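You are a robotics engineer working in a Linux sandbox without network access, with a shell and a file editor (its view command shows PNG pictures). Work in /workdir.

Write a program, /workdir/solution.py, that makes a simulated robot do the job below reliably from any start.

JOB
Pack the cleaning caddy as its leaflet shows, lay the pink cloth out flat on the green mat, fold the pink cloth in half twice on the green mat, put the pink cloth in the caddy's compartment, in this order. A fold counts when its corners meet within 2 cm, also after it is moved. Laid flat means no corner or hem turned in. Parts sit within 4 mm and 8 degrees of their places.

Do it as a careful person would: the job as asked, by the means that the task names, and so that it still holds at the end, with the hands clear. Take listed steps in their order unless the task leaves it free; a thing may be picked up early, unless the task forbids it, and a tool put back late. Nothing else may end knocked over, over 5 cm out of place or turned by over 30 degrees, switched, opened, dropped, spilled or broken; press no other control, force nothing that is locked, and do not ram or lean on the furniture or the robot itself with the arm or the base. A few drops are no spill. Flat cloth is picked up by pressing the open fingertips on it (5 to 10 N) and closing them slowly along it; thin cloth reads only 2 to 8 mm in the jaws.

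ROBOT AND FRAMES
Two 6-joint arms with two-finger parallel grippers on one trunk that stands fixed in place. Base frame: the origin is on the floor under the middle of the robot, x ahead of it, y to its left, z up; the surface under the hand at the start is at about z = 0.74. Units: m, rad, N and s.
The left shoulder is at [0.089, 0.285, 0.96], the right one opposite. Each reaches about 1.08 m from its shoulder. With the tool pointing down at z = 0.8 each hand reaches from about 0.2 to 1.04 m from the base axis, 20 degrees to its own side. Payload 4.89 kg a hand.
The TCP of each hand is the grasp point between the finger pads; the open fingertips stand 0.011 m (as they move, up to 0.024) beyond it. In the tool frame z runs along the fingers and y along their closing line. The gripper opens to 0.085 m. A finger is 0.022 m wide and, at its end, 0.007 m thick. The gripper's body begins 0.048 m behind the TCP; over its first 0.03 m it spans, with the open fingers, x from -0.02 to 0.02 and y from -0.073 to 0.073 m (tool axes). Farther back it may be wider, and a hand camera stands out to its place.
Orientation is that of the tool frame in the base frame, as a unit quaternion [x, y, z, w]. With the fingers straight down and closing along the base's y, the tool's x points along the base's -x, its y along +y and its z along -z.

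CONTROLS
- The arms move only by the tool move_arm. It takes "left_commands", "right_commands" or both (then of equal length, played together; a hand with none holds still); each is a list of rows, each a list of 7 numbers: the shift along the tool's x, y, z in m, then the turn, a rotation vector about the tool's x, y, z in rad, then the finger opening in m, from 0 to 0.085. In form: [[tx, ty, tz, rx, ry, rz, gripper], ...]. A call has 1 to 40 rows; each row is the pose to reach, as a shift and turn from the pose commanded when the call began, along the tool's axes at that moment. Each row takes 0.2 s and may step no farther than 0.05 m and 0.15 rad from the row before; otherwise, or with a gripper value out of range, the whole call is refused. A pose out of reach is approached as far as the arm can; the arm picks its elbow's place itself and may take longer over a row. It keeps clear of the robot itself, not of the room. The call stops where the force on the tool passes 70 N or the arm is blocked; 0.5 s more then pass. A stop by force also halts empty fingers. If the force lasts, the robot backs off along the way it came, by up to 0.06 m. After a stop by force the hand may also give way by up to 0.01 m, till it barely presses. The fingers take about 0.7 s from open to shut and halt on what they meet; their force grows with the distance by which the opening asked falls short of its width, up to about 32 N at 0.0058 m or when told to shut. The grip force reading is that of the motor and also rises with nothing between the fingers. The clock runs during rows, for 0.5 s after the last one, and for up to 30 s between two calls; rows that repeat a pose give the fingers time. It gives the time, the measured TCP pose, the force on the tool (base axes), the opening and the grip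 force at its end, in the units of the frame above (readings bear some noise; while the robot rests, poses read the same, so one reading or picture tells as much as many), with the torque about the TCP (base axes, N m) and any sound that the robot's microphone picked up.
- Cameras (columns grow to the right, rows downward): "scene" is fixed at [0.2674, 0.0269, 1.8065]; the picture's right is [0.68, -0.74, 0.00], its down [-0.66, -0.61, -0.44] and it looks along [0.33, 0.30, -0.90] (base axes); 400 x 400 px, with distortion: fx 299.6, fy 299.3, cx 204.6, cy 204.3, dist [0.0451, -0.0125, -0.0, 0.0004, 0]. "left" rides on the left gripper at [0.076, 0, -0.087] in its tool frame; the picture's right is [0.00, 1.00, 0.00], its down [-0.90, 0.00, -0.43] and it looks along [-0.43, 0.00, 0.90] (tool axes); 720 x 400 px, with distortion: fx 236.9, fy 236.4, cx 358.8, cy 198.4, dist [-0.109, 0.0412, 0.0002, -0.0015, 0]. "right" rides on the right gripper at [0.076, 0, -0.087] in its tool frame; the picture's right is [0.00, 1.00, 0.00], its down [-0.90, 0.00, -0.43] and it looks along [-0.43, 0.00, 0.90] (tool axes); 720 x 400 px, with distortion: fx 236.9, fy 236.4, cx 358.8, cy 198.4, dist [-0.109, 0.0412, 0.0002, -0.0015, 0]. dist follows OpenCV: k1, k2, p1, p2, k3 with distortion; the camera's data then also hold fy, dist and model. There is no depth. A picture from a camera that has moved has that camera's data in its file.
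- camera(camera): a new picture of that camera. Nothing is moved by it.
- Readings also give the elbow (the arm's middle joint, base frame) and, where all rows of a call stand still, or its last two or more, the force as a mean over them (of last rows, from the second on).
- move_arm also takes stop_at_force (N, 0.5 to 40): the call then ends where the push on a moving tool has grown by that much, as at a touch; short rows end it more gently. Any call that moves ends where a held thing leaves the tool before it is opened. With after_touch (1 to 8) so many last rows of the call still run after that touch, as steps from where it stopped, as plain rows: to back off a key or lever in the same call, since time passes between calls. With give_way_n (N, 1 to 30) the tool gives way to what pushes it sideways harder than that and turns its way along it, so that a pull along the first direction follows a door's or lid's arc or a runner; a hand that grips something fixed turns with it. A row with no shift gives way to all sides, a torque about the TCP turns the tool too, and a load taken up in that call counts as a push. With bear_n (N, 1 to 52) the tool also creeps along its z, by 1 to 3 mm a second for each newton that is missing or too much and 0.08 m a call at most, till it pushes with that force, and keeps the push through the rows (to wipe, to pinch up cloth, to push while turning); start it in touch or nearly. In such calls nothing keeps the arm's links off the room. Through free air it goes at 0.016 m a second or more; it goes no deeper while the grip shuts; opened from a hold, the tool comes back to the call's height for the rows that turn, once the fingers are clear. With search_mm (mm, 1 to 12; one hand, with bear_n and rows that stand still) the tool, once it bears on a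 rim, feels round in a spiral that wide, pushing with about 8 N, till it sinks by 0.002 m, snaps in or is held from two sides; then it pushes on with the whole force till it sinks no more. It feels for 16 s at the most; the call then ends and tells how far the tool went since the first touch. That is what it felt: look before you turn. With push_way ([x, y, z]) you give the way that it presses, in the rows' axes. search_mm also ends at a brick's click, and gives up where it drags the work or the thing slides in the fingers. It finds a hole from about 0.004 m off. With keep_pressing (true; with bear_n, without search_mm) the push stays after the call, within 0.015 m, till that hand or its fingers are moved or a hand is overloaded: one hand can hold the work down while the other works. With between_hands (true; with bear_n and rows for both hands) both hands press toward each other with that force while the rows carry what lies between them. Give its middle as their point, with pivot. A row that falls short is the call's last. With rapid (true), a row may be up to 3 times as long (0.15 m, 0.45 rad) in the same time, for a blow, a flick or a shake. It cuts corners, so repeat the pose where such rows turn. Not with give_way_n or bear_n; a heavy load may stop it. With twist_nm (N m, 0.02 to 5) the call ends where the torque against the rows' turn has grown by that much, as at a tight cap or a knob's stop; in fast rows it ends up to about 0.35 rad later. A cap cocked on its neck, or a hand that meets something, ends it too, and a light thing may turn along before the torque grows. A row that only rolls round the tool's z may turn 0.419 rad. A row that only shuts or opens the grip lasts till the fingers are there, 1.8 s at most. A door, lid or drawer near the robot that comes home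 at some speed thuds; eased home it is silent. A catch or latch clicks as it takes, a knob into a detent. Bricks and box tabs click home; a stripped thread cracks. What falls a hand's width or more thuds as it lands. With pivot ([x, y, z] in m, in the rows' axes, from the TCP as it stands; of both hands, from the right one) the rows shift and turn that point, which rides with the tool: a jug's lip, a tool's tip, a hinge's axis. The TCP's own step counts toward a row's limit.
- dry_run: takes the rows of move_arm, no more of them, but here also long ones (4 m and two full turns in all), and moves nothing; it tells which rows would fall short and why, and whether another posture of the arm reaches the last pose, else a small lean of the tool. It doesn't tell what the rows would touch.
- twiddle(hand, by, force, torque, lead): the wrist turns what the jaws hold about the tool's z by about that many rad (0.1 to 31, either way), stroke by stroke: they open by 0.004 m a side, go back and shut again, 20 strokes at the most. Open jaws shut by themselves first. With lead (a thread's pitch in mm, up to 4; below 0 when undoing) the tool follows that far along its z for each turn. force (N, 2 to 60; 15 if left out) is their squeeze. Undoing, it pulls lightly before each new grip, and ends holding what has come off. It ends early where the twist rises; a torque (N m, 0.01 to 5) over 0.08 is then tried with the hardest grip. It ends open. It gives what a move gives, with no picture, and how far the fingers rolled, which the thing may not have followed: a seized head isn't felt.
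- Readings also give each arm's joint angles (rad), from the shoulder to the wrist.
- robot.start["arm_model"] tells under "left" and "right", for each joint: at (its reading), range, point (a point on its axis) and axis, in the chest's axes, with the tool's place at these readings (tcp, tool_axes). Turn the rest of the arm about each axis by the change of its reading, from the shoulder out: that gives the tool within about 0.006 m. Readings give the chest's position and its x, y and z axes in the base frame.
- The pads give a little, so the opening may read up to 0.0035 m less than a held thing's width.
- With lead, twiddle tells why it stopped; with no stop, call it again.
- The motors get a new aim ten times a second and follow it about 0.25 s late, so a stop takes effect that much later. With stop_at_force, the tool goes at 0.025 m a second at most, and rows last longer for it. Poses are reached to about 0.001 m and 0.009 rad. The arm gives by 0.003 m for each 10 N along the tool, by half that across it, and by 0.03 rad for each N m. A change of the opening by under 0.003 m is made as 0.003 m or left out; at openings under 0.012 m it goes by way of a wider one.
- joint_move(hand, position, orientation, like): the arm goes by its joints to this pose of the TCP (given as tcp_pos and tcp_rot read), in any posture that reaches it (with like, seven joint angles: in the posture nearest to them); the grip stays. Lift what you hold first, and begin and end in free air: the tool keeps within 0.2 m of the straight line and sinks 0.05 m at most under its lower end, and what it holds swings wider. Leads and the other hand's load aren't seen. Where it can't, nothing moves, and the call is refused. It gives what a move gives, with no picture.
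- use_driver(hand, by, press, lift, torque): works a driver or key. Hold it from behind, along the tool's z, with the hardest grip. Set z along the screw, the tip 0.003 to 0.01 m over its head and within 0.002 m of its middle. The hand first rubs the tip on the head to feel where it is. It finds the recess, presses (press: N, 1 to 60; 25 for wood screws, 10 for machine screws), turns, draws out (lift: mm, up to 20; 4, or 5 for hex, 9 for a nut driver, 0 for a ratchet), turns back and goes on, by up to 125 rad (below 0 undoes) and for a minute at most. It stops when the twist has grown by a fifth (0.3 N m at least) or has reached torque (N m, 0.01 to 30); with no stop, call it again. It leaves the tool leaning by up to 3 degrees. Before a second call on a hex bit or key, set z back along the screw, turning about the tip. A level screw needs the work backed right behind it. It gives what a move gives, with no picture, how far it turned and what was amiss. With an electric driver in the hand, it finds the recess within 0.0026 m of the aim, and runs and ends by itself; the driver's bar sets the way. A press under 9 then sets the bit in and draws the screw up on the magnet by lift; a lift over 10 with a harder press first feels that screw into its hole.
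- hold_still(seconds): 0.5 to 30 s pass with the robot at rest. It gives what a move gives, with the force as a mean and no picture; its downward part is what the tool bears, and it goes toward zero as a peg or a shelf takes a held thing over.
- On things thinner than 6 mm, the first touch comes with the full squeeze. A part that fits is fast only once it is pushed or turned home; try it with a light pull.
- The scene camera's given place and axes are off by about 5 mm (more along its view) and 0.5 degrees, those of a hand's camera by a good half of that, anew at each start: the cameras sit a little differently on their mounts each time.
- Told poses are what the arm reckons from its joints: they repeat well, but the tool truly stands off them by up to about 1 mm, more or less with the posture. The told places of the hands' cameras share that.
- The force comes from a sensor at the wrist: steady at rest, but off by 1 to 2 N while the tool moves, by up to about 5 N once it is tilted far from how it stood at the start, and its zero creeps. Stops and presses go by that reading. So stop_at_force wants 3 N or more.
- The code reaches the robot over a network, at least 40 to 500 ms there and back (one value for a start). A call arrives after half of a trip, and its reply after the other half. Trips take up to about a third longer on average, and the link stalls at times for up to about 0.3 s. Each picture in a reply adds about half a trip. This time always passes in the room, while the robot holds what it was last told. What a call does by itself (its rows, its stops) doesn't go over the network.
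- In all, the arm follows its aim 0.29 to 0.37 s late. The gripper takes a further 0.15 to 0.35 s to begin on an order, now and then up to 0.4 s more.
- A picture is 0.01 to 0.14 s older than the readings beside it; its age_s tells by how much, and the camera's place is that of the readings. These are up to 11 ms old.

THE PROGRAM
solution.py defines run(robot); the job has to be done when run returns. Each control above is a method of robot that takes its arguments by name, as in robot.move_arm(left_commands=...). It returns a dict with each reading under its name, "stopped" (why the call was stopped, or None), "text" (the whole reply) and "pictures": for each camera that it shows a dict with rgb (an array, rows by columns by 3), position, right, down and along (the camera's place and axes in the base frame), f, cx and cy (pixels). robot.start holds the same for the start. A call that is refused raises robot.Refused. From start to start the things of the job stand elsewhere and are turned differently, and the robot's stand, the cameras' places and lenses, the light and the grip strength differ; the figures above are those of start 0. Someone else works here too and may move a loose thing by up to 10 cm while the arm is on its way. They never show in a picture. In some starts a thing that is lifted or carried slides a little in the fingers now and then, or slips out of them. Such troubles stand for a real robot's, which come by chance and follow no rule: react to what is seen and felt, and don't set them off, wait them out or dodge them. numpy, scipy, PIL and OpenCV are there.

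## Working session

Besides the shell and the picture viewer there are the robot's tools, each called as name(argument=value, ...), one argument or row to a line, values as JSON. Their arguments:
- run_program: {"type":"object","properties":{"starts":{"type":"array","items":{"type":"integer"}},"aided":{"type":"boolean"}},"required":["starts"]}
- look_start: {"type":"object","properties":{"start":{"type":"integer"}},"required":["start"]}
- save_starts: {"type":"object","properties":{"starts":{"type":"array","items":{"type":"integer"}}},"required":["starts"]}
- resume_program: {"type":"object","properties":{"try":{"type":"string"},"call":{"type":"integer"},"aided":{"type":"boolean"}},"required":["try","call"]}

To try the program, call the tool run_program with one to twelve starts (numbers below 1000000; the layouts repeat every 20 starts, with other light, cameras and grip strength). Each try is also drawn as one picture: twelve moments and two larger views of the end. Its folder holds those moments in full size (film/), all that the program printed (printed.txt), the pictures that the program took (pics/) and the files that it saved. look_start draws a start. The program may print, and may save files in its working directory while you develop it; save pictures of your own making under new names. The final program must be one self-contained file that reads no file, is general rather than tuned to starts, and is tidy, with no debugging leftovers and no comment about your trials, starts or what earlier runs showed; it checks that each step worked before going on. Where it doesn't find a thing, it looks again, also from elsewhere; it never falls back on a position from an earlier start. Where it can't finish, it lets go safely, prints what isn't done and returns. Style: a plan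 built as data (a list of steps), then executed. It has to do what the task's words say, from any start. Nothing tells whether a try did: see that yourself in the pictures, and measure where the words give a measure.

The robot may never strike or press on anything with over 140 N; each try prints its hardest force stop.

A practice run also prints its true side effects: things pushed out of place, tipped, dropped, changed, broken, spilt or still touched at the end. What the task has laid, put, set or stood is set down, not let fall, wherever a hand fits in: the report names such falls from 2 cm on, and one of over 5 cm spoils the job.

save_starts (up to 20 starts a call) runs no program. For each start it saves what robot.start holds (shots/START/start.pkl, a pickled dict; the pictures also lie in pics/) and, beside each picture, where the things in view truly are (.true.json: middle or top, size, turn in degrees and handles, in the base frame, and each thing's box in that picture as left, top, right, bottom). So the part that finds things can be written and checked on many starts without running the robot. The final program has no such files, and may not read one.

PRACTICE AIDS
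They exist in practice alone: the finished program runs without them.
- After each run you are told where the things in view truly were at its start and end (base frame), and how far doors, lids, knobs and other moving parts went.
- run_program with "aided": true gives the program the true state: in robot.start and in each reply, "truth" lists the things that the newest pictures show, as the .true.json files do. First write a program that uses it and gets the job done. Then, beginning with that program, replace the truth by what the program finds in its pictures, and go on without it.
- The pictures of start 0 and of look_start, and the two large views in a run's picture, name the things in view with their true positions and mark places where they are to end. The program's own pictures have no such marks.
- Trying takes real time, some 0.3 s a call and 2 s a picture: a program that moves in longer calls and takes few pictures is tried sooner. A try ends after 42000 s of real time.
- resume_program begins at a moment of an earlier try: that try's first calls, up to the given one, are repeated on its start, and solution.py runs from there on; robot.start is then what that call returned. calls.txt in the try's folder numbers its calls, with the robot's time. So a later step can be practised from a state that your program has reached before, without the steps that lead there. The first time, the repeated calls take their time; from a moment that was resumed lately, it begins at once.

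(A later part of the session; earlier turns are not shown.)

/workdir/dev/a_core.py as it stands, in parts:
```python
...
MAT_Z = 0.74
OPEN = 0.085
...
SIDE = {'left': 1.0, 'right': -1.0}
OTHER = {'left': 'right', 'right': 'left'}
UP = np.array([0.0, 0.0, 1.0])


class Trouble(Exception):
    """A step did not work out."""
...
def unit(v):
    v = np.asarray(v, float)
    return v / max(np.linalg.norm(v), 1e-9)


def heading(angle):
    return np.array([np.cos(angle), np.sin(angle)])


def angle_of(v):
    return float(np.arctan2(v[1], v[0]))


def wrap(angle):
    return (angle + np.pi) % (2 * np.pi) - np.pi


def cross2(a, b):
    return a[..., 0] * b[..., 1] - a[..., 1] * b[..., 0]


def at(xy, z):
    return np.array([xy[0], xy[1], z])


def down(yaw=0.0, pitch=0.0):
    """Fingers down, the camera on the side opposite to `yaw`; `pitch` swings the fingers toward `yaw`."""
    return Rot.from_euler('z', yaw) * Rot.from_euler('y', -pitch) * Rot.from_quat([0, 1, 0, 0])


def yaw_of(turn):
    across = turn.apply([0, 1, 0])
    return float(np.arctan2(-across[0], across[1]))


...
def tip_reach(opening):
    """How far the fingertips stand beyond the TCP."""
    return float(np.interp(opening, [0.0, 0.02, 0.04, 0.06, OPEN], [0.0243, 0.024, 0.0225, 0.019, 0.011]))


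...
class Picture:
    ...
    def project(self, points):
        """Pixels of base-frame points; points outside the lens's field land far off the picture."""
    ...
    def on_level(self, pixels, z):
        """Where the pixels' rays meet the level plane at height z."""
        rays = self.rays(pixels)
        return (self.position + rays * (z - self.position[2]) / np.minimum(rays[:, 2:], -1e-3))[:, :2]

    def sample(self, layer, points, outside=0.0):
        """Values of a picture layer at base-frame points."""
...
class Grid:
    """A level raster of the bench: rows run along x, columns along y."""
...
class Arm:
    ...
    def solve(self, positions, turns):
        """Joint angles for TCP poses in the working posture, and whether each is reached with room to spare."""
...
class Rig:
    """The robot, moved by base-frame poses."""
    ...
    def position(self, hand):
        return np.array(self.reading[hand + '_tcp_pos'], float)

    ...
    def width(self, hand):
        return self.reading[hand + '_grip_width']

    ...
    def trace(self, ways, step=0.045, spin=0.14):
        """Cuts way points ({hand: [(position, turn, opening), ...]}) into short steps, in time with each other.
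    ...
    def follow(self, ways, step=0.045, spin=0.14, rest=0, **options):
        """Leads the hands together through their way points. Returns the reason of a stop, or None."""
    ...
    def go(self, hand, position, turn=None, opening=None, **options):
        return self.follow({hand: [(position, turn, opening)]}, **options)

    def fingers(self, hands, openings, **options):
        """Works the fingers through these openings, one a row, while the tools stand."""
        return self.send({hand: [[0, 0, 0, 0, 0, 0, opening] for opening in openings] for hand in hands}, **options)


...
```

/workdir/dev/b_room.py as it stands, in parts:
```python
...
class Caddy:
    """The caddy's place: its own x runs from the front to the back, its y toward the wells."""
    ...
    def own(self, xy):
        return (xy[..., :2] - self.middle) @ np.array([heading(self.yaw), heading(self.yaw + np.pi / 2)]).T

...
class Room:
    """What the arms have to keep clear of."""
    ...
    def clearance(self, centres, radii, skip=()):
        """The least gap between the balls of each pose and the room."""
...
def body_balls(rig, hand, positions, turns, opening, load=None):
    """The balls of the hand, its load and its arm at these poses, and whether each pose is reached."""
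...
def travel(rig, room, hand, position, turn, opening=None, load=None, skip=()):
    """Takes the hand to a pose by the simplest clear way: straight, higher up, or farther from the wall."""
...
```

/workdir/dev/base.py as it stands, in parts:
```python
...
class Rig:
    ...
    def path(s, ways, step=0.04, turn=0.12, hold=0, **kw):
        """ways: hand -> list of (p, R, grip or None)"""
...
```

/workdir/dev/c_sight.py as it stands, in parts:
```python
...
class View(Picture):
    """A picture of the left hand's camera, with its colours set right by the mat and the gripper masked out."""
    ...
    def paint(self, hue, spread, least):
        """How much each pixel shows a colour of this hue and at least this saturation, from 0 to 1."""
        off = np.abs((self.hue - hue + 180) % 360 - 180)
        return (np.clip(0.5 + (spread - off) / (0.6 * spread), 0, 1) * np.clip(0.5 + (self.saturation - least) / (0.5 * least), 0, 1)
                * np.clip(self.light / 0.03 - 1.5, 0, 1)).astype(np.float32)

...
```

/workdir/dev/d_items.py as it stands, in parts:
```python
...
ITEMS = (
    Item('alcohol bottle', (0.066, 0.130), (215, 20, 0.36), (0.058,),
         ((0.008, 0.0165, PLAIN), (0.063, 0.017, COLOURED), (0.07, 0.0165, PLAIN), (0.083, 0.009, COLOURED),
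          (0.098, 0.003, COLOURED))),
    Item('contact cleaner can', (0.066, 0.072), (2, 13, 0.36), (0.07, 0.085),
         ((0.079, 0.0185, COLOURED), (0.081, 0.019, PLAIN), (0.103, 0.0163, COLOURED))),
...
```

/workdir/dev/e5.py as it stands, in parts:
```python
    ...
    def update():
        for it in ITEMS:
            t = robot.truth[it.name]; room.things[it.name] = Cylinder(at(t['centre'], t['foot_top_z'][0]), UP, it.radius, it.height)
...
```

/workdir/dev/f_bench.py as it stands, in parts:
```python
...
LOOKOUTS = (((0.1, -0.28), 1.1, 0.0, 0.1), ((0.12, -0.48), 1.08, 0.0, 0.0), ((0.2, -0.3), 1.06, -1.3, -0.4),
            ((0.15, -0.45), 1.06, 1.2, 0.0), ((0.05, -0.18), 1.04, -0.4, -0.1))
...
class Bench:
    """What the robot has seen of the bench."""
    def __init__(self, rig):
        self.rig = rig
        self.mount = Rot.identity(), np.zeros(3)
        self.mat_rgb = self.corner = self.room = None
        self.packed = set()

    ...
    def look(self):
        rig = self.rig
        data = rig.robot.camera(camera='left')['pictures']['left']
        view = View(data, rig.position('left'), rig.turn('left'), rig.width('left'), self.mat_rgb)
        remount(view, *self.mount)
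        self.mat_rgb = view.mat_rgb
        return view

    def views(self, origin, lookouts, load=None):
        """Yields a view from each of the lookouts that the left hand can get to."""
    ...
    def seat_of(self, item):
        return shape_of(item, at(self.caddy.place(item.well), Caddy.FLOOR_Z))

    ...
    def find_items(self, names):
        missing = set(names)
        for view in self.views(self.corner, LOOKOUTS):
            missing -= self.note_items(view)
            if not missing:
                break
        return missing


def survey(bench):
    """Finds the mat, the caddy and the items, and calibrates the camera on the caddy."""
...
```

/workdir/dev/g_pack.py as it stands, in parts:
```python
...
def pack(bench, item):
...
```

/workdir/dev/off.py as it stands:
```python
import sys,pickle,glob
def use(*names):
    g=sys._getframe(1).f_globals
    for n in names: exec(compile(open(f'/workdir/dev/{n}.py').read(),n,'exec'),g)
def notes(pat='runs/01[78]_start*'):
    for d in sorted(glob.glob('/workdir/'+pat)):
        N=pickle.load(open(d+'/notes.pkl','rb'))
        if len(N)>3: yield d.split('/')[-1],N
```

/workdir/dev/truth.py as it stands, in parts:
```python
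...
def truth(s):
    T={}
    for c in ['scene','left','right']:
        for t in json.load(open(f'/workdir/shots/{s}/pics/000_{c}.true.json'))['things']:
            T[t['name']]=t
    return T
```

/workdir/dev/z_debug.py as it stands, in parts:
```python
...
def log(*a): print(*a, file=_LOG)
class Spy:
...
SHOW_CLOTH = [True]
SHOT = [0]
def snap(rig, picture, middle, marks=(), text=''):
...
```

View /workdir/my/a.png

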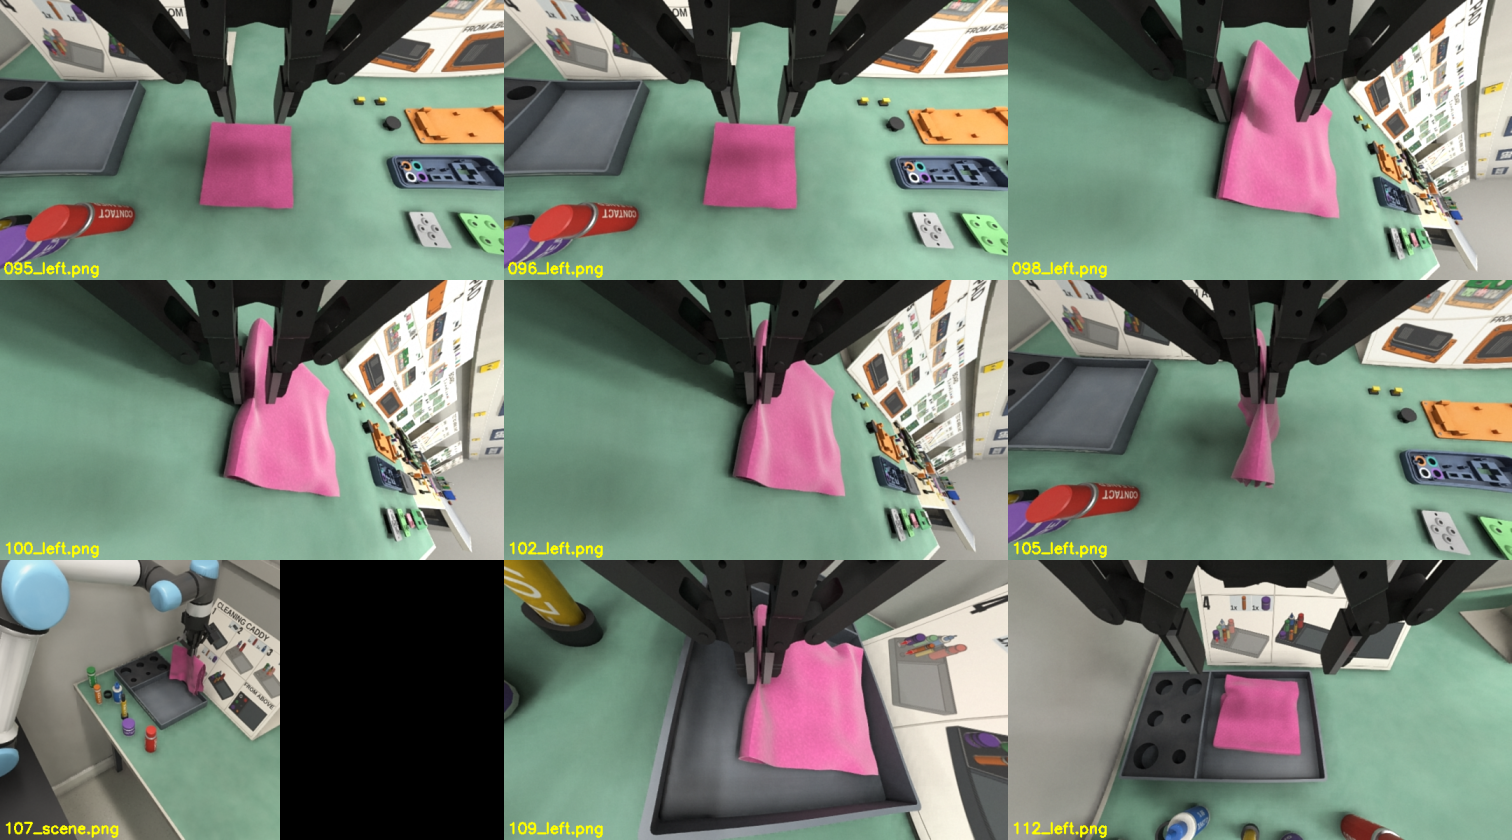

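```bash
cd /workdir; cat > dev/h_outline.py <<'E'


# ---------------------------------------------------------------- seeing the cloth

CLOTH = 0.294
CLOTH_PAINT = (332, 20, 0.25)
Tip = namedtuple('Tip', 'xy out angle')


def cloth_mask(view, points):
    red, green = view.colour[..., 0], view.colour[..., 1]
    near = cv2.dilate((view.paint(*CLOTH_PAINT) * view.clear > 0.5).astype(np.uint8), np.ones((5, 5)))
    return ndimage.binary_opening(view.sample((red - green) / (red + green) * near, points) > 0.12, iterations=2)


class Outline:
    """The cloth's outline at some height, as points 2 mm apart, counter-clockwise."""

    def __init__(self, view, grid, mask, z):
        line = ndimage.gaussian_filter1d(grid.outline(mask), 1.5, axis=0, mode='wrap')
        line = np.r_[line, line[:1]]
        run = np.r_[0, np.cumsum(np.linalg.norm(np.diff(line, axis=0), axis=1))]
        self.line = np.stack([np.interp(np.arange(0, run[-1], 0.002), run, column) for column in line.T], 1)
        moments = cv2.moments((1000 * self.line).astype(np.float32))
        self.area = moments['m00'] / 1e6
        self.middle = np.array([moments['m10'], moments['m01']]) / moments['m00'] / 1000
        beyond = self.line + 0.008 * np.array([unit(p - self.middle) for p in self.line])
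        self.whole = view.sample(view.clear, np.c_[beyond, np.full(len(beyond), z)][None]).min() > 0.5

    def tips(self):
        """The outline's convex bends, each with the direction it points in and the angle that it encloses."""
        def step(count):
            return np.roll(self.line, -count, 0)

        def enclosed(ahead, behind):
            return np.arctan2(cross2(ahead, behind), (ahead * behind).sum(1)) % (2 * np.pi)

        bend = enclosed(step(10) - self.line, step(-10) - self.line)
        ahead, behind = step(19) - step(3), step(-19) - step(-3)
        angle = enclosed(ahead, behind)
        peaks = np.flatnonzero((bend == ndimage.minimum_filter1d(bend, 17, mode='wrap')) & (bend < np.radians(152)))
        return [Tip(self.line[i], -unit(unit(ahead[i]) + unit(behind[i])), angle[i]) for i in peaks if angle[i] < np.radians(155)]

    def frame(self):
        """The corners of the four-sided figure that fits the outline, and how far the two stray from each other."""
        corners = cv2.boxPoints(cv2.minAreaRect((1000 * self.line).astype(np.float32))).astype(float) / 1000
        if cross2(corners[1] - corners[0], corners[2] - corners[1]) < 0:
            corners = corners[::-1]
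        for _ in range(2):
            borders = np.linspace(corners, np.roll(corners, -1, 0), 60)
            side = np.linalg.norm(self.line[:, None, None] - borders, axis=-1).min(1).argmin(1)
            if np.bincount(side, minlength=4).min() < 8:
                return corners, np.inf
            lines = [cv2.fitLine((1000 * self.line[side == k][3:-3]).astype(np.float32), cv2.DIST_HUBER, 0, 0.01, 0.01).reshape(2, 2)
                     for k in range(4)]
            corners = np.array([p + d * cross2(q - p, e) / (cross2(d, e) + 1e-9)
                                for (d, p), (e, q) in zip(lines[-1:] + lines, lines)], float) / 1000
        borders = np.linspace(corners, np.roll(corners, -1, 0), 100).reshape(-1, 2)
        gaps = np.linalg.norm(self.line[:, None] - borders, axis=-1)
        return corners, max(gaps.min(0).max(), gaps.min(1).max())


def spot_cloth(view, z=MAT_Z + 0.003):
    grid = Grid(view.on_level(view.centre, z)[0], 0.42, 0.001)
    mask = cloth_mask(view, grid.points(z))
    if mask.sum() * grid.cell ** 2 < 0.005:
        return None
    return Outline(view, grid, mask, z)


def free_width(view, front, left):
    """Where the free stretch of mat that begins at `left` ends on the right."""
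    grid = Grid((front + 0.19, left - 0.38), np.array([0.17, 0.18]), 0.002)
    points = grid.points(MAT_Z)
    free = (view.sample(view.paint(146, 28, 0.13), points) > 0.5) | ndimage.binary_dilation(cloth_mask(view, points), iterations=8)
    taken = ndimage.binary_opening(~free & (view.sample(view.clear, points) > 0.9), iterations=2).any(0)
    return np.max(grid.xy[0, taken, 1], initial=grid.low[1])
E
cat > dev/i_cloth.py <<'E'


# ---------------------------------------------------------------- handling the cloth

Spot = namedtuple('Spot', 'xy yaw')


class Zone:
    """The free part of the mat, in which the cloth is worked."""

    def __init__(self, front, back, right, left):
        self.front, self.back, self.right, self.left = front, back, right, left
        self.middle = np.array([front + back, right + left]) / 2


def tip_pose(rig, hand, tip, turn, opening=0.0):
    """The way point that has the fingertips at `tip`, with the tool leaned outward as far as the reach needs."""
    out = unit(at(tip[:2] - rig.arms[hand].points[0, :2], 0))
    turns = Rot.from_rotvec(np.arange(0, 0.9, 0.06)[:, None] * np.cross(out, UP)) * turn
    positions = tip - turns.apply(UP) * tip_reach(opening)
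    best = int(np.argmax(rig.arms[hand].solve(positions + 0.008 * out, turns)[1]))
    return positions[best], turns[best], opening


def tip_of(rig, hand):
    return rig.position(hand) + rig.turn(hand).apply(UP) * tip_reach(rig.width(hand))


def leeway(bench, ways):
    """The least gap, to the room or between the arms, along these ways; negative if they leave the reach."""
    rig = bench.rig
    count = len(next(iter(ways.values())))
    poses = rig.trace({hand: ways.get(hand, [(rig.position(hand), None, None)] * count) for hand in HANDS}, step=0.06, spin=0.25)
    balls, gaps = [], []
    for hand, way in poses.items():
        centres, radii, reached = body_balls(rig, hand, np.array([p for p, _, _ in way[1:]]),
                                             Rot.concatenate([r for _, r, _ in way[1:]]), 0.04)
        balls.append((centres, radii))
        gaps.append(np.where(reached, bench.room.clearance(centres, radii) + 0.008, -1.0).min())
    (left, left_radii), (right, right_radii) = balls
    return min(*gaps, (np.linalg.norm(left[:, :, None] - right[:, None], axis=-1) - left_radii[:, None] - right_radii).min())


def aside(bench, hand):
    """Where a hand waits, out of the other's way and view."""
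    zone = bench.zone
    return at((zone.front - 0.02, zone.middle[1] + SIDE[hand] * 0.31), 1.06), down(), OPEN


def see_cloth(bench, above=None, height=0.3, z=MAT_Z + 0.003):
    """The cloth's whole outline: from straight `above` a point if one is given, else from over the zone."""
    rig, zone = bench.rig, bench.zone
    overall = np.array([zone.front + 0.11, zone.middle[1]])
    eyes = [] if above is None else [(above, height, -0.15)]
    eyes += [(overall + shift, 0.46, 0.0) for shift in ((0, 0), (-0.08, 0), (0.1, 0), (0, 0.22), (0, -0.15))]
    for xy, rise, pitch in eyes:
        turn = down(0, pitch)
        tcp = at(xy, MAT_Z + rise) - turn.apply(CAMERA)
        way = tip_pose(rig, 'left', tcp + turn.apply(UP) * tip_reach(OPEN), turn, OPEN)
        level = {hand: (at(rig.position(hand), max(rig.position(hand)[2], 0.9)), None, None) for hand in HANDS}
        rig.follow({'left': [level['left'], way], 'right': [level['right'], aside(bench, 'right')]})
        bench.view = bench.look()
        outline = spot_cloth(bench.view, z)
        record(bench, outline)
        if outline and outline.whole:
            return outline
    raise Trouble('the cloth is not to be seen whole')


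def pinch_way(spot, opening):
    return [(at(spot.xy, MAT_Z + rise + tip_reach(opening)), down(spot.yaw), opening) for rise in (0.11, 0.022, 0.007)]


def holding(rig, hands):
    return [hand for hand in hands if 0.0012 < rig.width(hand) < 0.025]


def pinch(bench, ways, opening):
    """Leads the hands down their ways and pinches the cloth up under those that get to it. Tells whether all did."""
    rig = bench.rig
    hands = [hand for hand, way in ways.items() if way[-1][0][2] < MAT_Z + 0.05]
    stopped = rig.follow(ways)
    if not stopped:
        rig.fingers(hands, [opening] * 3 + list(np.arange(opening - 0.01, 0.011, -0.009)) + [0, 0], bear_n=7)
        if len(holding(rig, hands)) == len(hands):
            return True
    let_go(rig, hands)
    return False


def let_go(rig, hands, opening=0.04):
    rig.fingers(hands, [opening])
    rig.follow({hand: [(rig.position(hand) - 0.07 * rig.turn(hand).apply(UP), None, None)] for hand in hands})


def laying_way(rig, hand, end, way, yaw, length, drag, lean=0.0):
    """Way points that lay a cloth, hanging `length` below the fingertips, out behind them as they go along `way` to `end`."""
    stations = ((length + drag + 0.015, length + 0.025, 0), (length + drag - 0.01, length - 0.005, 0),
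                (length + drag - 0.07, length - 0.04, 0), (0, 0.014 if lean else 0.007, lean))
    axis = np.cross(UP, at(way, 0))
    return [tip_pose(rig, hand, at(end - back * way, MAT_Z + rise), Rot.from_rotvec(tilt * axis) * down(yaw))
            for back, rise, tilt in stations]


def set_down(bench, hands):
    """Lowers what the hands still hold of the cloth onto the middle of the zone and lets go."""
    rig = bench.rig
    hands = holding(rig, hands)
    if len(hands) == 1:
        rig.follow({OTHER[hands[0]]: [aside(bench, OTHER[hands[0]])]})
    if hands:
        ways = {}
        for hand in hands:
            xy, turn = bench.zone.middle + [0, SIDE[hand] * 0.1], down(yaw_of(rig.turn(hand)))
            ways[hand] = [tip_pose(rig, hand, at(xy, z), turn) for z in (max(tip_of(rig, hand)[2], MAT_Z + 0.15), MAT_Z + 0.025)]
        rig.follow(ways)
        let_go(rig, hands)


def carry(bench, ways, **options):
    """Moves the hands that hold the cloth; if it slips from one, what is left is set down."""
    stopped = bench.rig.follow(ways, **options)
    if len(holding(bench.rig, ways)) < len(ways) or (stopped and 'stop_at_force' not in options):
        set_down(bench, ways)
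        raise Trouble('the cloth has slipped from the fingers')


def inside(tip):
    """Where to pinch the cloth at a tip."""
    return tip.xy - tip.out * np.interp(np.degrees(tip.angle), [100, 140], [0.028, 0.02])


def wrist_allows(hand, *yaws):
    return all(-2.9 < SIDE[hand] * yaw < 2.45 for yaw in yaws)


def plan_trail(bench, tip):
    """How one hand can lift the cloth by this tip and trail it out across the zone, or None."""
    rig, zone, plans = bench.rig, bench.zone, []
    for hand, flip in itertools.product(HANDS, (0, np.pi)):
        spot = Spot(inside(tip), wrap(angle_of(tip.out) + flip))
        end = np.array([zone.front + 0.27, (zone.left - 0.06) if hand == 'left' else (zone.right + 0.07)])
        way = unit([0.2, SIDE[hand] * 0.38])
        yaw = wrap(angle_of(way) + flip)
        if wrist_allows(hand, spot.yaw, yaw):
            down_way = {hand: pinch_way(spot, 0.04), OTHER[hand]: [aside(bench, OTHER[hand])] * 3}
            lay = laying_way(rig, hand, end, way, yaw, 0.37, 0.0)
            lift = [tip_pose(rig, hand, at(spot.xy + share * (zone.middle - spot.xy), MAT_Z + rise), down(spot.yaw + share * (yaw - spot.yaw)))
                    for share, rise in ((0, 0.05), (0.9, 0.36))] + lay[:1]
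            gap = leeway(bench, {hand: down_way[hand] + lift + lay[1:], OTHER[hand]: down_way[OTHER[hand]][:1] * 9})
            if gap > 0:
                plans.append((min(gap, 0.01) - 0.002 * (abs(spot.yaw) + abs(yaw - spot.yaw)), hand, down_way, lift, lay[1:], end))
    return max(plans, key=lambda plan: plan[0])[1:] if plans else None


def trail(bench, hand, down_way, lift, lay, end):
    """Lets the cloth hang from one hand and lays it out. Returns where it was let go."""
    if not pinch(bench, down_way, 0.04):
        raise Trouble('the fingers have missed the cloth')
    carry(bench, {hand: lift}, step=0.04, rest=5)
    carry(bench, {hand: lay}, step=0.03)
    let_go(bench.rig, [hand])
    return [end]


def plan_spread(bench, outline, first, second):
    """How both hands can lift the cloth by these two tips and turn it to face the robot, or None."""
    rig, zone, plans = bench.rig, bench.zone, []
    for tips in (dict(zip(HANDS, pair)) for pair in ((first, second), (second, first))):
        places = {hand: inside(tips[hand]) for hand in HANDS}
        chord, middle = places['left'] - places['right'], (places['left'] + places['right']) / 2
        swing, span = wrap(np.pi / 2 - angle_of(chord)), max(np.linalg.norm(chord) - 0.03, 0.17)
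        way = np.sign(cross2(chord, outline.middle - middle))
        if abs(swing) > 2.2:
            continue
        for flips in itertools.product((0, np.pi), repeat=2):
            spots, yaws = {}, {}
            for hand, flip in zip(HANDS, flips):
                out = angle_of(tips[hand].out)
                spots[hand] = Spot(places[hand], wrap(out + flip))
                yaws[hand] = spots[hand].yaw + swing + wrap(SIDE[hand] * (2 - way) * np.pi / 4 - out - swing)
            if not all(wrist_allows(hand, spots[hand].yaw, yaws[hand]) for hand in HANDS):
                continue
            down_way, lift = {hand: pinch_way(spots[hand], 0.04) for hand in HANDS}, {hand: [] for hand in HANDS}
            for hand, (share, rise) in itertools.product(HANDS, ((0, 0.05), (0.25, 0.15), (0.6, 0.26), (1, 0.33))):
                xy = (middle + share * (zone.middle - [0.05, 0] - middle)
                      + SIDE[hand] * heading(angle_of(chord) + share * swing) * (span + (0.02 if not share else 0)) / 2)
                lift[hand].append(tip_pose(rig, hand, at(xy, MAT_Z + rise), down(spots[hand].yaw + share * (yaws[hand] - spots[hand].yaw))))
            gap = leeway(bench, {hand: down_way[hand] + lift[hand] for hand in HANDS})
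            if gap > 0:
                effort = abs(swing) + 0.5 * sum(abs(spots[hand].yaw) + abs(yaws[hand]) for hand in HANDS) - 1.5 * way
                plans.append((min(gap, 0.01) - 0.002 * effort, down_way, lift, yaws, way))
    return max(plans, key=lambda plan: plan[0])[1:] if plans else None


def spread(bench, down_way, lift, yaws, way):
    """Holds the cloth up taut between both hands, shakes it out and lays it down. Returns where it was let go."""
    rig, zone = bench.rig, bench.zone
    if not pinch(bench, down_way, 0.04):
        raise Trouble('the fingers have missed the cloth')
    carry(bench, lift, step=0.04)
    carry(bench, {hand: [(np.array([x, zone.middle[1] + SIDE[hand] * 0.2, z]), None, None)]
                  for hand in HANDS for x, _, z in [rig.position(hand)]}, step=0.0025, stop_at_force=4)
    half = np.linalg.norm(tip_of(rig, 'left') - tip_of(rig, 'right')) / 2 - 0.004
    log('   span %.3f way %d' % (2 * half + 0.008, way))
    eased = {hand: np.array([x, zone.middle[1] + SIDE[hand] * half, z]) for hand in HANDS for x, _, z in [rig.position(hand)]}
    carry(bench, {hand: [(eased[hand] + [shift, 0, 0], None, None) for shift in (0, 0.07, -0.07, -0.07, 0.07, 0.07, -0.07, -0.07, 0)]
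                  for hand in HANDS}, step=0.149, rapid=True)
    ends = {hand: zone.middle + [way * 0.13, SIDE[hand] * half] for hand in HANDS}
    lay = {hand: laying_way(rig, hand, ends[hand], np.array([way, 0]), yaws[hand], 0.275, 0.025) for hand in HANDS}
    carry(bench, {hand: lay[hand][:1] for hand in HANDS}, step=0.03, rest=6)
    carry(bench, {hand: lay[hand][1:] for hand in HANDS}, step=0.03)
    if VARIANT % 2:
        rig.follow({hand: [(rig.position(hand) - 0.0055 * UP, None, None)] for hand in HANDS})
        rig.fingers(HANDS, [0.012, 0.02, 0.03])
    let_go(rig, HANDS)
    return list(ends.values())


def lies_flat(outline):
    corners, stray = outline.frame()
    sides = np.linalg.norm(corners - np.roll(corners, 1, 0), axis=1)
    log('   flat? sides', sides.round(3), 'stray %.3f area %.3f' % (stray, outline.area / CLOTH ** 2))
    return stray < 0.012 and np.abs(sides - CLOTH).max() < 0.015


def corner_beliefs(outline, tips, released, trusted):
    """How surely each tip is one of the cloth's own corners: by its angle, and by how the cloth last hung."""
    beliefs = np.array([0.75 * np.exp(-((np.degrees(tip.angle) - 88) / 22) ** 2) for tip in tips])
    places = np.array([tip.xy for tip in tips])
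    if released:
        offsets = places - released[0]
        drops = np.linalg.norm(offsets, axis=1) if len(released) == 1 else np.abs(cross2(unit(released[1] - released[0]), offsets))
        beliefs[np.argmax(drops)] += 0.45
        for place, trust in zip(released, trusted):
            distances = np.linalg.norm(places - place, axis=1)
            if distances.min() < 0.06:
                beliefs[np.argmin(distances)] += 0.45 * (trust > 0.6 or drops.max() > 0.37) - 0.2 * (trust < 0.35)
    return np.clip(beliefs, 0, 1.2)


def next_move(bench, outline, tips, beliefs, afresh):
    """The most promising move that the arms can make: (routine, its plan, the beliefs in the tips that it takes)."""
    choices = []
    for i, tip in enumerate(tips):
        choices.append((0.2 * beliefs[i] + 0.8 * np.linalg.norm(tip.xy - outline.middle) - 0.02 * tip.angle, (i,)))
        for j, other in enumerate(tips):
            span = np.linalg.norm(tip.xy - other.xy)
            if not afresh and i < j and 0.23 < span < 0.32 and min(beliefs[i], beliefs[j]) > 0.45:
                choices.append((1.2 + beliefs[i] * beliefs[j] - 6 * abs(span - CLOTH + 0.005), (i, j)))
            if not afresh and beliefs[i] > 0.6 and 0.26 < span < 0.37:
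                choices.append((0.5 + 0.4 * beliefs[i] - 2 * abs(span - 0.315) - 0.03 * other.angle, (i, j)))
    for score, taken in sorted(choices, reverse=True):
        chosen = [tips[i] for i in taken]
        plan = plan_trail(bench, *chosen) if len(taken) == 1 else plan_spread(bench, outline, *chosen)
        if plan:
            note_choice(bench, tips, beliefs, taken, score)
            if len(taken) == 1:
                return trail, plan, [beliefs[taken[0]]]
            order = sorted(taken, key=lambda i: np.linalg.norm(tips[i].xy - plan[0]['left'][0][0][:2]))
            return spread, plan, [beliefs[i] for i in order]
    raise Trouble('no part of the cloth is within reach')


def find_zone(bench):
    """Measures the free stretch of mat beside the caddy."""
    front, left = bench.corner[0], bench.caddy.place([[-0.1, -0.165], [0.1, -0.165]])[:, 1].min()
    bench.zone = Zone(front, front + 0.36, left - 0.46, left)
    see_cloth(bench)
    bench.zone = Zone(front, front + 0.36, min(free_width(bench.view, front, left), left - 0.4), left)
    log('zone', vars(bench.zone))


def lay_flat(bench):
    released, trusted, best_area, stale = [], [], 0.0, 0
    for _ in range(ROUNDS):
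        outline = see_cloth(bench)
        if lies_flat(outline):
            return
        stale = 0 if outline.area > 1.05 * best_area else stale + 1
        best_area = max(best_area, outline.area)
        afresh = stale >= 3 and outline.area < 0.8 * CLOTH ** 2
        if afresh:
            best_area = 0.0
        tips = outline.tips()
        routine, plan, trusted = next_move(bench, outline, tips, corner_beliefs(outline, tips, released, trusted), afresh)
        try:
            released = routine(bench, *plan)
        except Trouble as trouble:
            log('TROUBLE', trouble)
            released = []
    raise Trouble('the cloth does not come to lie flat')
E
cat > dev/j_fold.py <<'E'


# ---------------------------------------------------------------- folding and stowing

def framed(outline, toward):
    """The fitted corners, so ordered that the last two lie toward this direction, and how far the outline strays."""
    corners, stray = outline.frame()
    first = np.argmin((corners + np.roll(corners, -1, 0)) @ toward)
    return np.roll(corners, -first, 0), stray


def check_folded(outline, toward, length, width):
    corners, stray = framed(outline, toward)
    sides = np.linalg.norm(corners - np.roll(corners, -1, 0), axis=1)
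    log('   folded? sides', sides.round(4), 'stray %.4f' % stray)
    if stray > 0.02 or np.abs(sides - [width, length, width, length]).max() > 0.025:
        raise Trouble('the fold is not neat')


def drape(bench, spots, way, shift, opening):
    """Pinches the cloth up along its middle line, so that its halves hang together, and lays them down along `way`."""
    rig = bench.rig
    ways = {hand: pinch_way(spots[hand], opening) if hand in spots else [aside(bench, hand)] * 3 for hand in HANDS}
    if leeway(bench, ways) < 0:
        raise Trouble('the middle of the cloth is out of reach')
    if not pinch(bench, ways, opening):
        raise Trouble('the fingers have missed the cloth')
    show(bench, 'pinched')
    lay = {hand: laying_way(rig, hand, spot.xy + shift, way, spot.yaw, 0.145, 0.02, lean=0.5) for hand, spot in spots.items()}
    carry(bench, {hand: [tip_pose(rig, hand, at(spot.xy, MAT_Z + 0.17), down(spot.yaw)), lay[hand][0]] for hand, spot in spots.items()},
          step=0.03, rest=4)
    show(bench, 'hang')
    carry(bench, {hand: lay[hand][1:] for hand in spots}, step=0.025, rest=1)
    let_go(rig, list(spots), 0.03)
    show(bench, 'folded')


def fold_once(bench):
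    ahead = np.array([1.0, 0.0])
    corners, _ = framed(see_cloth(bench, bench.zone.middle, 0.4), ahead)
    way = unit(corners[2] + corners[3] - corners[0] - corners[1])
    middles = {'left': (corners[0] + corners[3]) / 2, 'right': (corners[1] + corners[2]) / 2}
    across = unit(middles['left'] - middles['right'])
    spots = {hand: Spot(middles[hand] - 0.018 * SIDE[hand] * across - 0.0015 * way, angle_of(SIDE[hand] * across)) for hand in HANDS}
    drape(bench, spots, way, bench.zone.middle + 0.05 * way - corners.mean(0), 0.04)
    bench.cloth = see_cloth(bench, bench.zone.middle - 0.015 * way, 0.26, MAT_Z + 0.005)
    check_folded(bench.cloth, ahead, CLOTH / 2, CLOTH)


def fold_again(bench):
    leftward = np.array([0.0, 1.0])
    corners, _ = framed(bench.cloth, leftward)
    way = unit(corners[2] + corners[3] - corners[0] - corners[1])
    spot = Spot(corners.mean(0) - 0.001 * way, angle_of(way) - np.pi / 2)
    drape(bench, {'left': spot}, way, 0.07 * way, 0.05)
    bench.cloth = see_cloth(bench, spot.xy + 0.01 * way, 0.2, MAT_Z + 0.009)
    check_folded(bench.cloth, leftward, CLOTH / 2, CLOTH / 2)


def stow(bench):
    """Bites the folded cloth at its last fold, with the hand aslant, and lays it into the compartment."""
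    rig = bench.rig
    corners, _ = framed(bench.cloth, np.array([0.0, 1.0]))
    edge, yaw, lean = (corners[2] + corners[3]) / 2, angle_of(corners[2] - corners[3]), 0.7
    out = heading(yaw + np.pi / 2)
    turn = Rot.from_rotvec(lean * np.cross(UP, at(out, 0))) * down(yaw)

    def bite(back, opening, rise=0.0):
        lower_tip = at(edge + back * out, MAT_Z + 0.002 + 0.007 * np.sin(lean) + rise)
        return lower_tip - turn.apply([0, opening / 2, tip_reach(opening)]), turn, opening

    travel(rig, bench.room, 'left', *bite(0.02, 0.05, 0.06))
    rig.follow({'left': [bite(0.015, 0.05), bite(0.002, 0.05)]})
    rig.follow({'left': [bite(0.002 - 0.02 * t, 0.05 - 0.034 * t) for t in np.linspace(0, 1, 9)[1:]]})
    rig.fingers(['left'], [0.01, 0, 0])
    show(bench, 'bitten')
    if not holding(rig, ['left']):
        let_go(rig, ['left'])
        raise Trouble('the fingers have missed the cloth')
    carry(bench, {'left': [tip_pose(rig, 'left', at(edge - back * out, MAT_Z + rise), down(yaw)) for back, rise in ((0.05, 0.1), (0.08, 0.18))]},
          step=0.02)
    show(bench, 'up')
    caddy = bench.caddy
    way, middle = -heading(caddy.yaw), caddy.place(Caddy.COMPARTMENT)
    upright = down(caddy.yaw + np.pi / 2)
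    leaning = Rot.from_rotvec(0.4 * np.cross(UP, at(way, 0))) * upright
    lay = [tip_pose(rig, 'left', at(middle + ahead * way, Caddy.FLOOR_Z + rise), turn)
           for ahead, rise, turn in ((-0.075, 0.175, upright), (-0.075, 0.135, upright), (-0.033, 0.108, upright), (0.058, 0.017, leaning))]
    carry(bench, {'left': lay[:1]}, step=0.03, rest=4)
    show(bench, 'over')
    carry(bench, {'left': lay[1:]}, step=0.02, rest=1)
    let_go(rig, ['left'], 0.03)
    show(bench, 'stowed')
    outline = see_cloth(bench, middle, 0.27, Caddy.FLOOR_Z + 0.009)
    check_folded(outline, way, CLOTH / 2, CLOTH / 2)
    log('   in caddy', np.abs(caddy.own(outline.line) - Caddy.COMPARTMENT).max(0), outline.middle - middle)
E
python3 - <<'E'
s=open('/workdir/dev/a_core.py').read()
s=s.replace("UP = np.array([0.0, 0.0, 1.0])\n","UP = np.array([0.0, 0.0, 1.0])\nCAMERA = np.array([0.076, 0.0, -0.087])\n")
open('/workdir/dev/a_core.py','w').write(s)
s=open('/workdir/dev/f_bench.py').read()
s=s.replace("self.mat_rgb = self.corner = self.room = None","self.mat_rgb = self.corner = self.room = self.zone = self.view = self.cloth = None")
s=s.replace("""        for view in self.views(self.corner, LOOKOUTS):
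            missing""","""        for view in self.views(self.corner, LOOKOUTS if missing else ()):
            missing""")
open('/workdir/dev/f_bench.py','w').write(s)
s=open('/workdir/dev/z_debug.py').read()
s=s[:s.index("SHOT = [0]")]+'''SHOT = [0]; RECORDS = []; VARIANT = 0; ROUNDS = 10
def truth_corners(bench):
    c = bench.rig.robot.truth.get('pink cloth')
    return (np.array(c['own_corners']), c['lies_open']) if c else (np.zeros((4, 3)), 0)
def show(bench, text):
    c, o = truth_corners(bench); d = lambda i, j: int(round(1000 * float(np.linalg.norm(c[i] - c[j]))))
    log('   TRUE', text, c.round(3).tolist(), '01', d(0, 1), '23', d(2, 3), '03', d(0, 3), '12', d(1, 2), '02', d(0, 2), '13', d(1, 3), 'open', o)
def draw(bench, marks=(), text=''):
    view = bench.view; mid = view.on_level(view.centre, MAT_Z)[0] if view.position[2] < 1.08 else bench.zone.middle
    g = Grid(mid, 0.26, 0.001)
    im = (np.clip(view.sample(view.colour, g.points(MAT_Z + 0.002)) * 1.25, 0, 1) * 255).astype(np.uint8)[:, :, ::-1].copy()
    px = lambda p: tuple(int(round(v)) for v in ((np.asarray(p)[:2] - g.low) / g.cell)[::-1])
    for i, p in enumerate(truth_corners(bench)[0]):
        cv2.circle(im, px(view.on_level(view.project(p), MAT_Z)[0]), 6, [(255, 0, 0), (0, 255, 255), (255, 255, 0), (0, 0, 0)][i], 2)
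    for p in marks: cv2.drawMarker(im, px(p), (255, 255, 255), cv2.MARKER_TILTED_CROSS, 16, 2)
    im = im[::-1, ::-1].copy()
    cv2.putText(im, '%d o%.2f %s' % (bench.rig.robot.n, truth_corners(bench)[1], text), (4, 26), 0, 0.9, (0, 255, 255), 2)
    cv2.imwrite('snap_%02d.jpg' % SHOT[0], im)
def record(bench, outline):
    SHOT[0] += 1; draw(bench); v = bench.view; rig = bench.rig
    RECORDS.append(dict(n=rig.robot.n, pic=dict(rgb=v.rgb, position=v.position, right=v.axes[:, 0], down=v.axes[:, 1], along=v.axes[:, 2], f=v.focal[0], fy=v.focal[1], cx=v.centre[0], cy=v.centre[1], dist=v.dist),
                        tcp=rig.position('left'), quat=rig.turn('left').as_quat(), width=rig.width('left'), truth=rig.robot.truth.get('pink cloth'), zone=vars(bench.zone)))
    pickle.dump(RECORDS, open('cloth.pkl', 'wb')); show(bench, 'seen %d' % SHOT[0])
def note_choice(bench, tips, beliefs, taken, score):
    draw(bench, [tips[i].xy for i in taken], 's%.2f' % score)
    RECORDS[-1].update(taken=taken, beliefs=beliefs, tips=[tuple(t) for t in tips]); c = truth_corners(bench)[0]
    log('   CHOICE', taken, round(score, 2), *['%s%d/%.2f/%dmm' % ('*' * (i in taken), np.degrees(t.angle), beliefs[i], 1000 * np.linalg.norm(c[:, :2] - t.xy, axis=1).min()) for i, t in enumerate(tips)])
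'''
open('/workdir/dev/z_debug.py','w').write(s)
E
cat > dev/r2.py <<'E'
def run(robot):
    global VARIANT
    robot = Spy(robot); rig = Rig(robot); SHOW_CLOTH[0] = False
    bench = Bench(rig); VARIANT = int(np.asarray(robot.start['pictures']['left']['rgb']).sum()) % 4; log('VARIANT', VARIANT)
    survey(bench)
    for item in ITEMS:
        for k in range(3):
            try:
                log('== pack', item.name); pack(bench, item); break
            except Trouble as e:
                log('TROUBLE', e); print('TROUBLE', e)
    for step in (find_zone, lay_flat, fold_once, fold_again, stow):
        try: log('==', step.__name__); step(bench)
        except Trouble as e: log('TROUBLE', e); print('TROUBLE', step.__name__, e); break
    print('clock', robot.clock)
E
cat > dev/r2b.py <<'E'
def run(robot):
    global VARIANT
    robot = Spy(robot); rig = Rig(robot); SHOW_CLOTH[0] = False; VARIANT = 1
    bench = Bench(rig); bench.corner = np.array([0.457, 0.677]); bench.room = Room(0.698, 0.85); bench.room.things['caddy'] = Caddy((0.711, 0.485), 0)
    for item in ITEMS: bench.room.things[item.name] = bench.seat_of(item); bench.packed.add(item.name)
    for step in (find_zone, lay_flat, fold_once, fold_again, stow):
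        try: log('==', step.__name__); step(bench)
        except Trouble as e: log('TROUBLE', e); print('TROUBLE', step.__name__, e); break
    print('clock', robot.clock)
E
cat > dev/t14.py <<'E'
import sys,time,json; sys.path.insert(0,'/workdir/dev')
from off import *
import os; os.chdir('/tmp')
use('a_core','b_room','c_sight','d_items','f_bench','g_pack','h_outline','i_cloth','j_fold','z_debug')
np.set_printoptions(precision=4,suppress=True,linewidth=200)
def load(f,tcp,w):
    d=json.load(open(f[:-4]+'.json')); d['rgb']=cv2.imread(f)[:,:,::-1].copy(); return View(d,np.array(tcp),down(),w)
v=load('/workdir/runs/016_start19/pics/095_left.png',[0.57,-0.0304,0.9406],0.03)
for z in (0.003,0.009,0.013):
    o=spot_cloth(v,MAT_Z+z); print(o.whole,o.area,framed(o,np.array([0,1.])),[np.degrees(t.angle).round() for t in o.tips()])
f=sorted(glob.glob('/workdir/runs/009_start19/pics/*left.png'))[-1]
v=load(f,[0.57,0,1.08],0.085); o=spot_cloth(v); print(o.whole,o.area/CLOTH**2,framed(o,np.array([1.,0])),[np.degrees(t.angle).round() for t in o.tips()], free_width(v,0.407,0.22))
E
python3 dev/t14.py; tail -3 runs/009_start19/log.txt
```

```text
False 0.02384555848834022 (array([[ 0.5094, -0.0953],
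       [ 0.6641, -0.1046],
       [ 0.6676,  0.0519],
       [ 0.5132,  0.0589]]), np.float64(0.012701729150504467)) [np.float64(94.0), np.float64(91.0), np.float64(57.0), np.float64(92.0)]
False 0.022797346626366503 (array([[ 0.5083, -0.0939],
       [ 0.6606, -0.1027],
       [ 0.664 ,  0.0501],
       [ 0.5134,  0.0571]]), np.float64(0.012069632618608245)) [np.float64(92.0), np.float64(91.0), np.float64(58.0), np.float64(92.0)]
False 0.02218501181314646 (array([[ 0.5085, -0.093 ],
       [ 0.6588, -0.1015],
       [ 0.6609,  0.0491],
       [ 0.5129,  0.0556]]), np.float64(0.011525905269194841)) [np.float64(92.0), np.float64(91.0), np.float64(58.0), np.float64(91.0)]
True 0.9549889416204962 (array([[ 0.4523,  0.118 ],
       [ 0.4518, -0.1795],
       [ 0.736 , -0.1756],
       [ 0.7395,  0.1064]]), np.float64(0.00807428854693857)) [np.float64(91.0), np.float64(75.0), np.float64(82.0), np.float64(92.0)] -0.25999999999999995
#16 t=115.6 l[0.5705, -0.0009, 1.0798] F[0.6, -0.6, -0.2] w0.0848 r[0.4504, -0.29, 1.0292] F[0.2, -0.6, 0.3] w0.0851  (9s)
#17 pic left cloth [[0.742, 0.106, 0.741], [0.455, 0.116, 0.744], [0.453, -0.177, 0.741], [0.735, -0.175, 0.744]] open 0.95 top 0.753
   sides  [0.287 0.293 0.282 0.281]
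```

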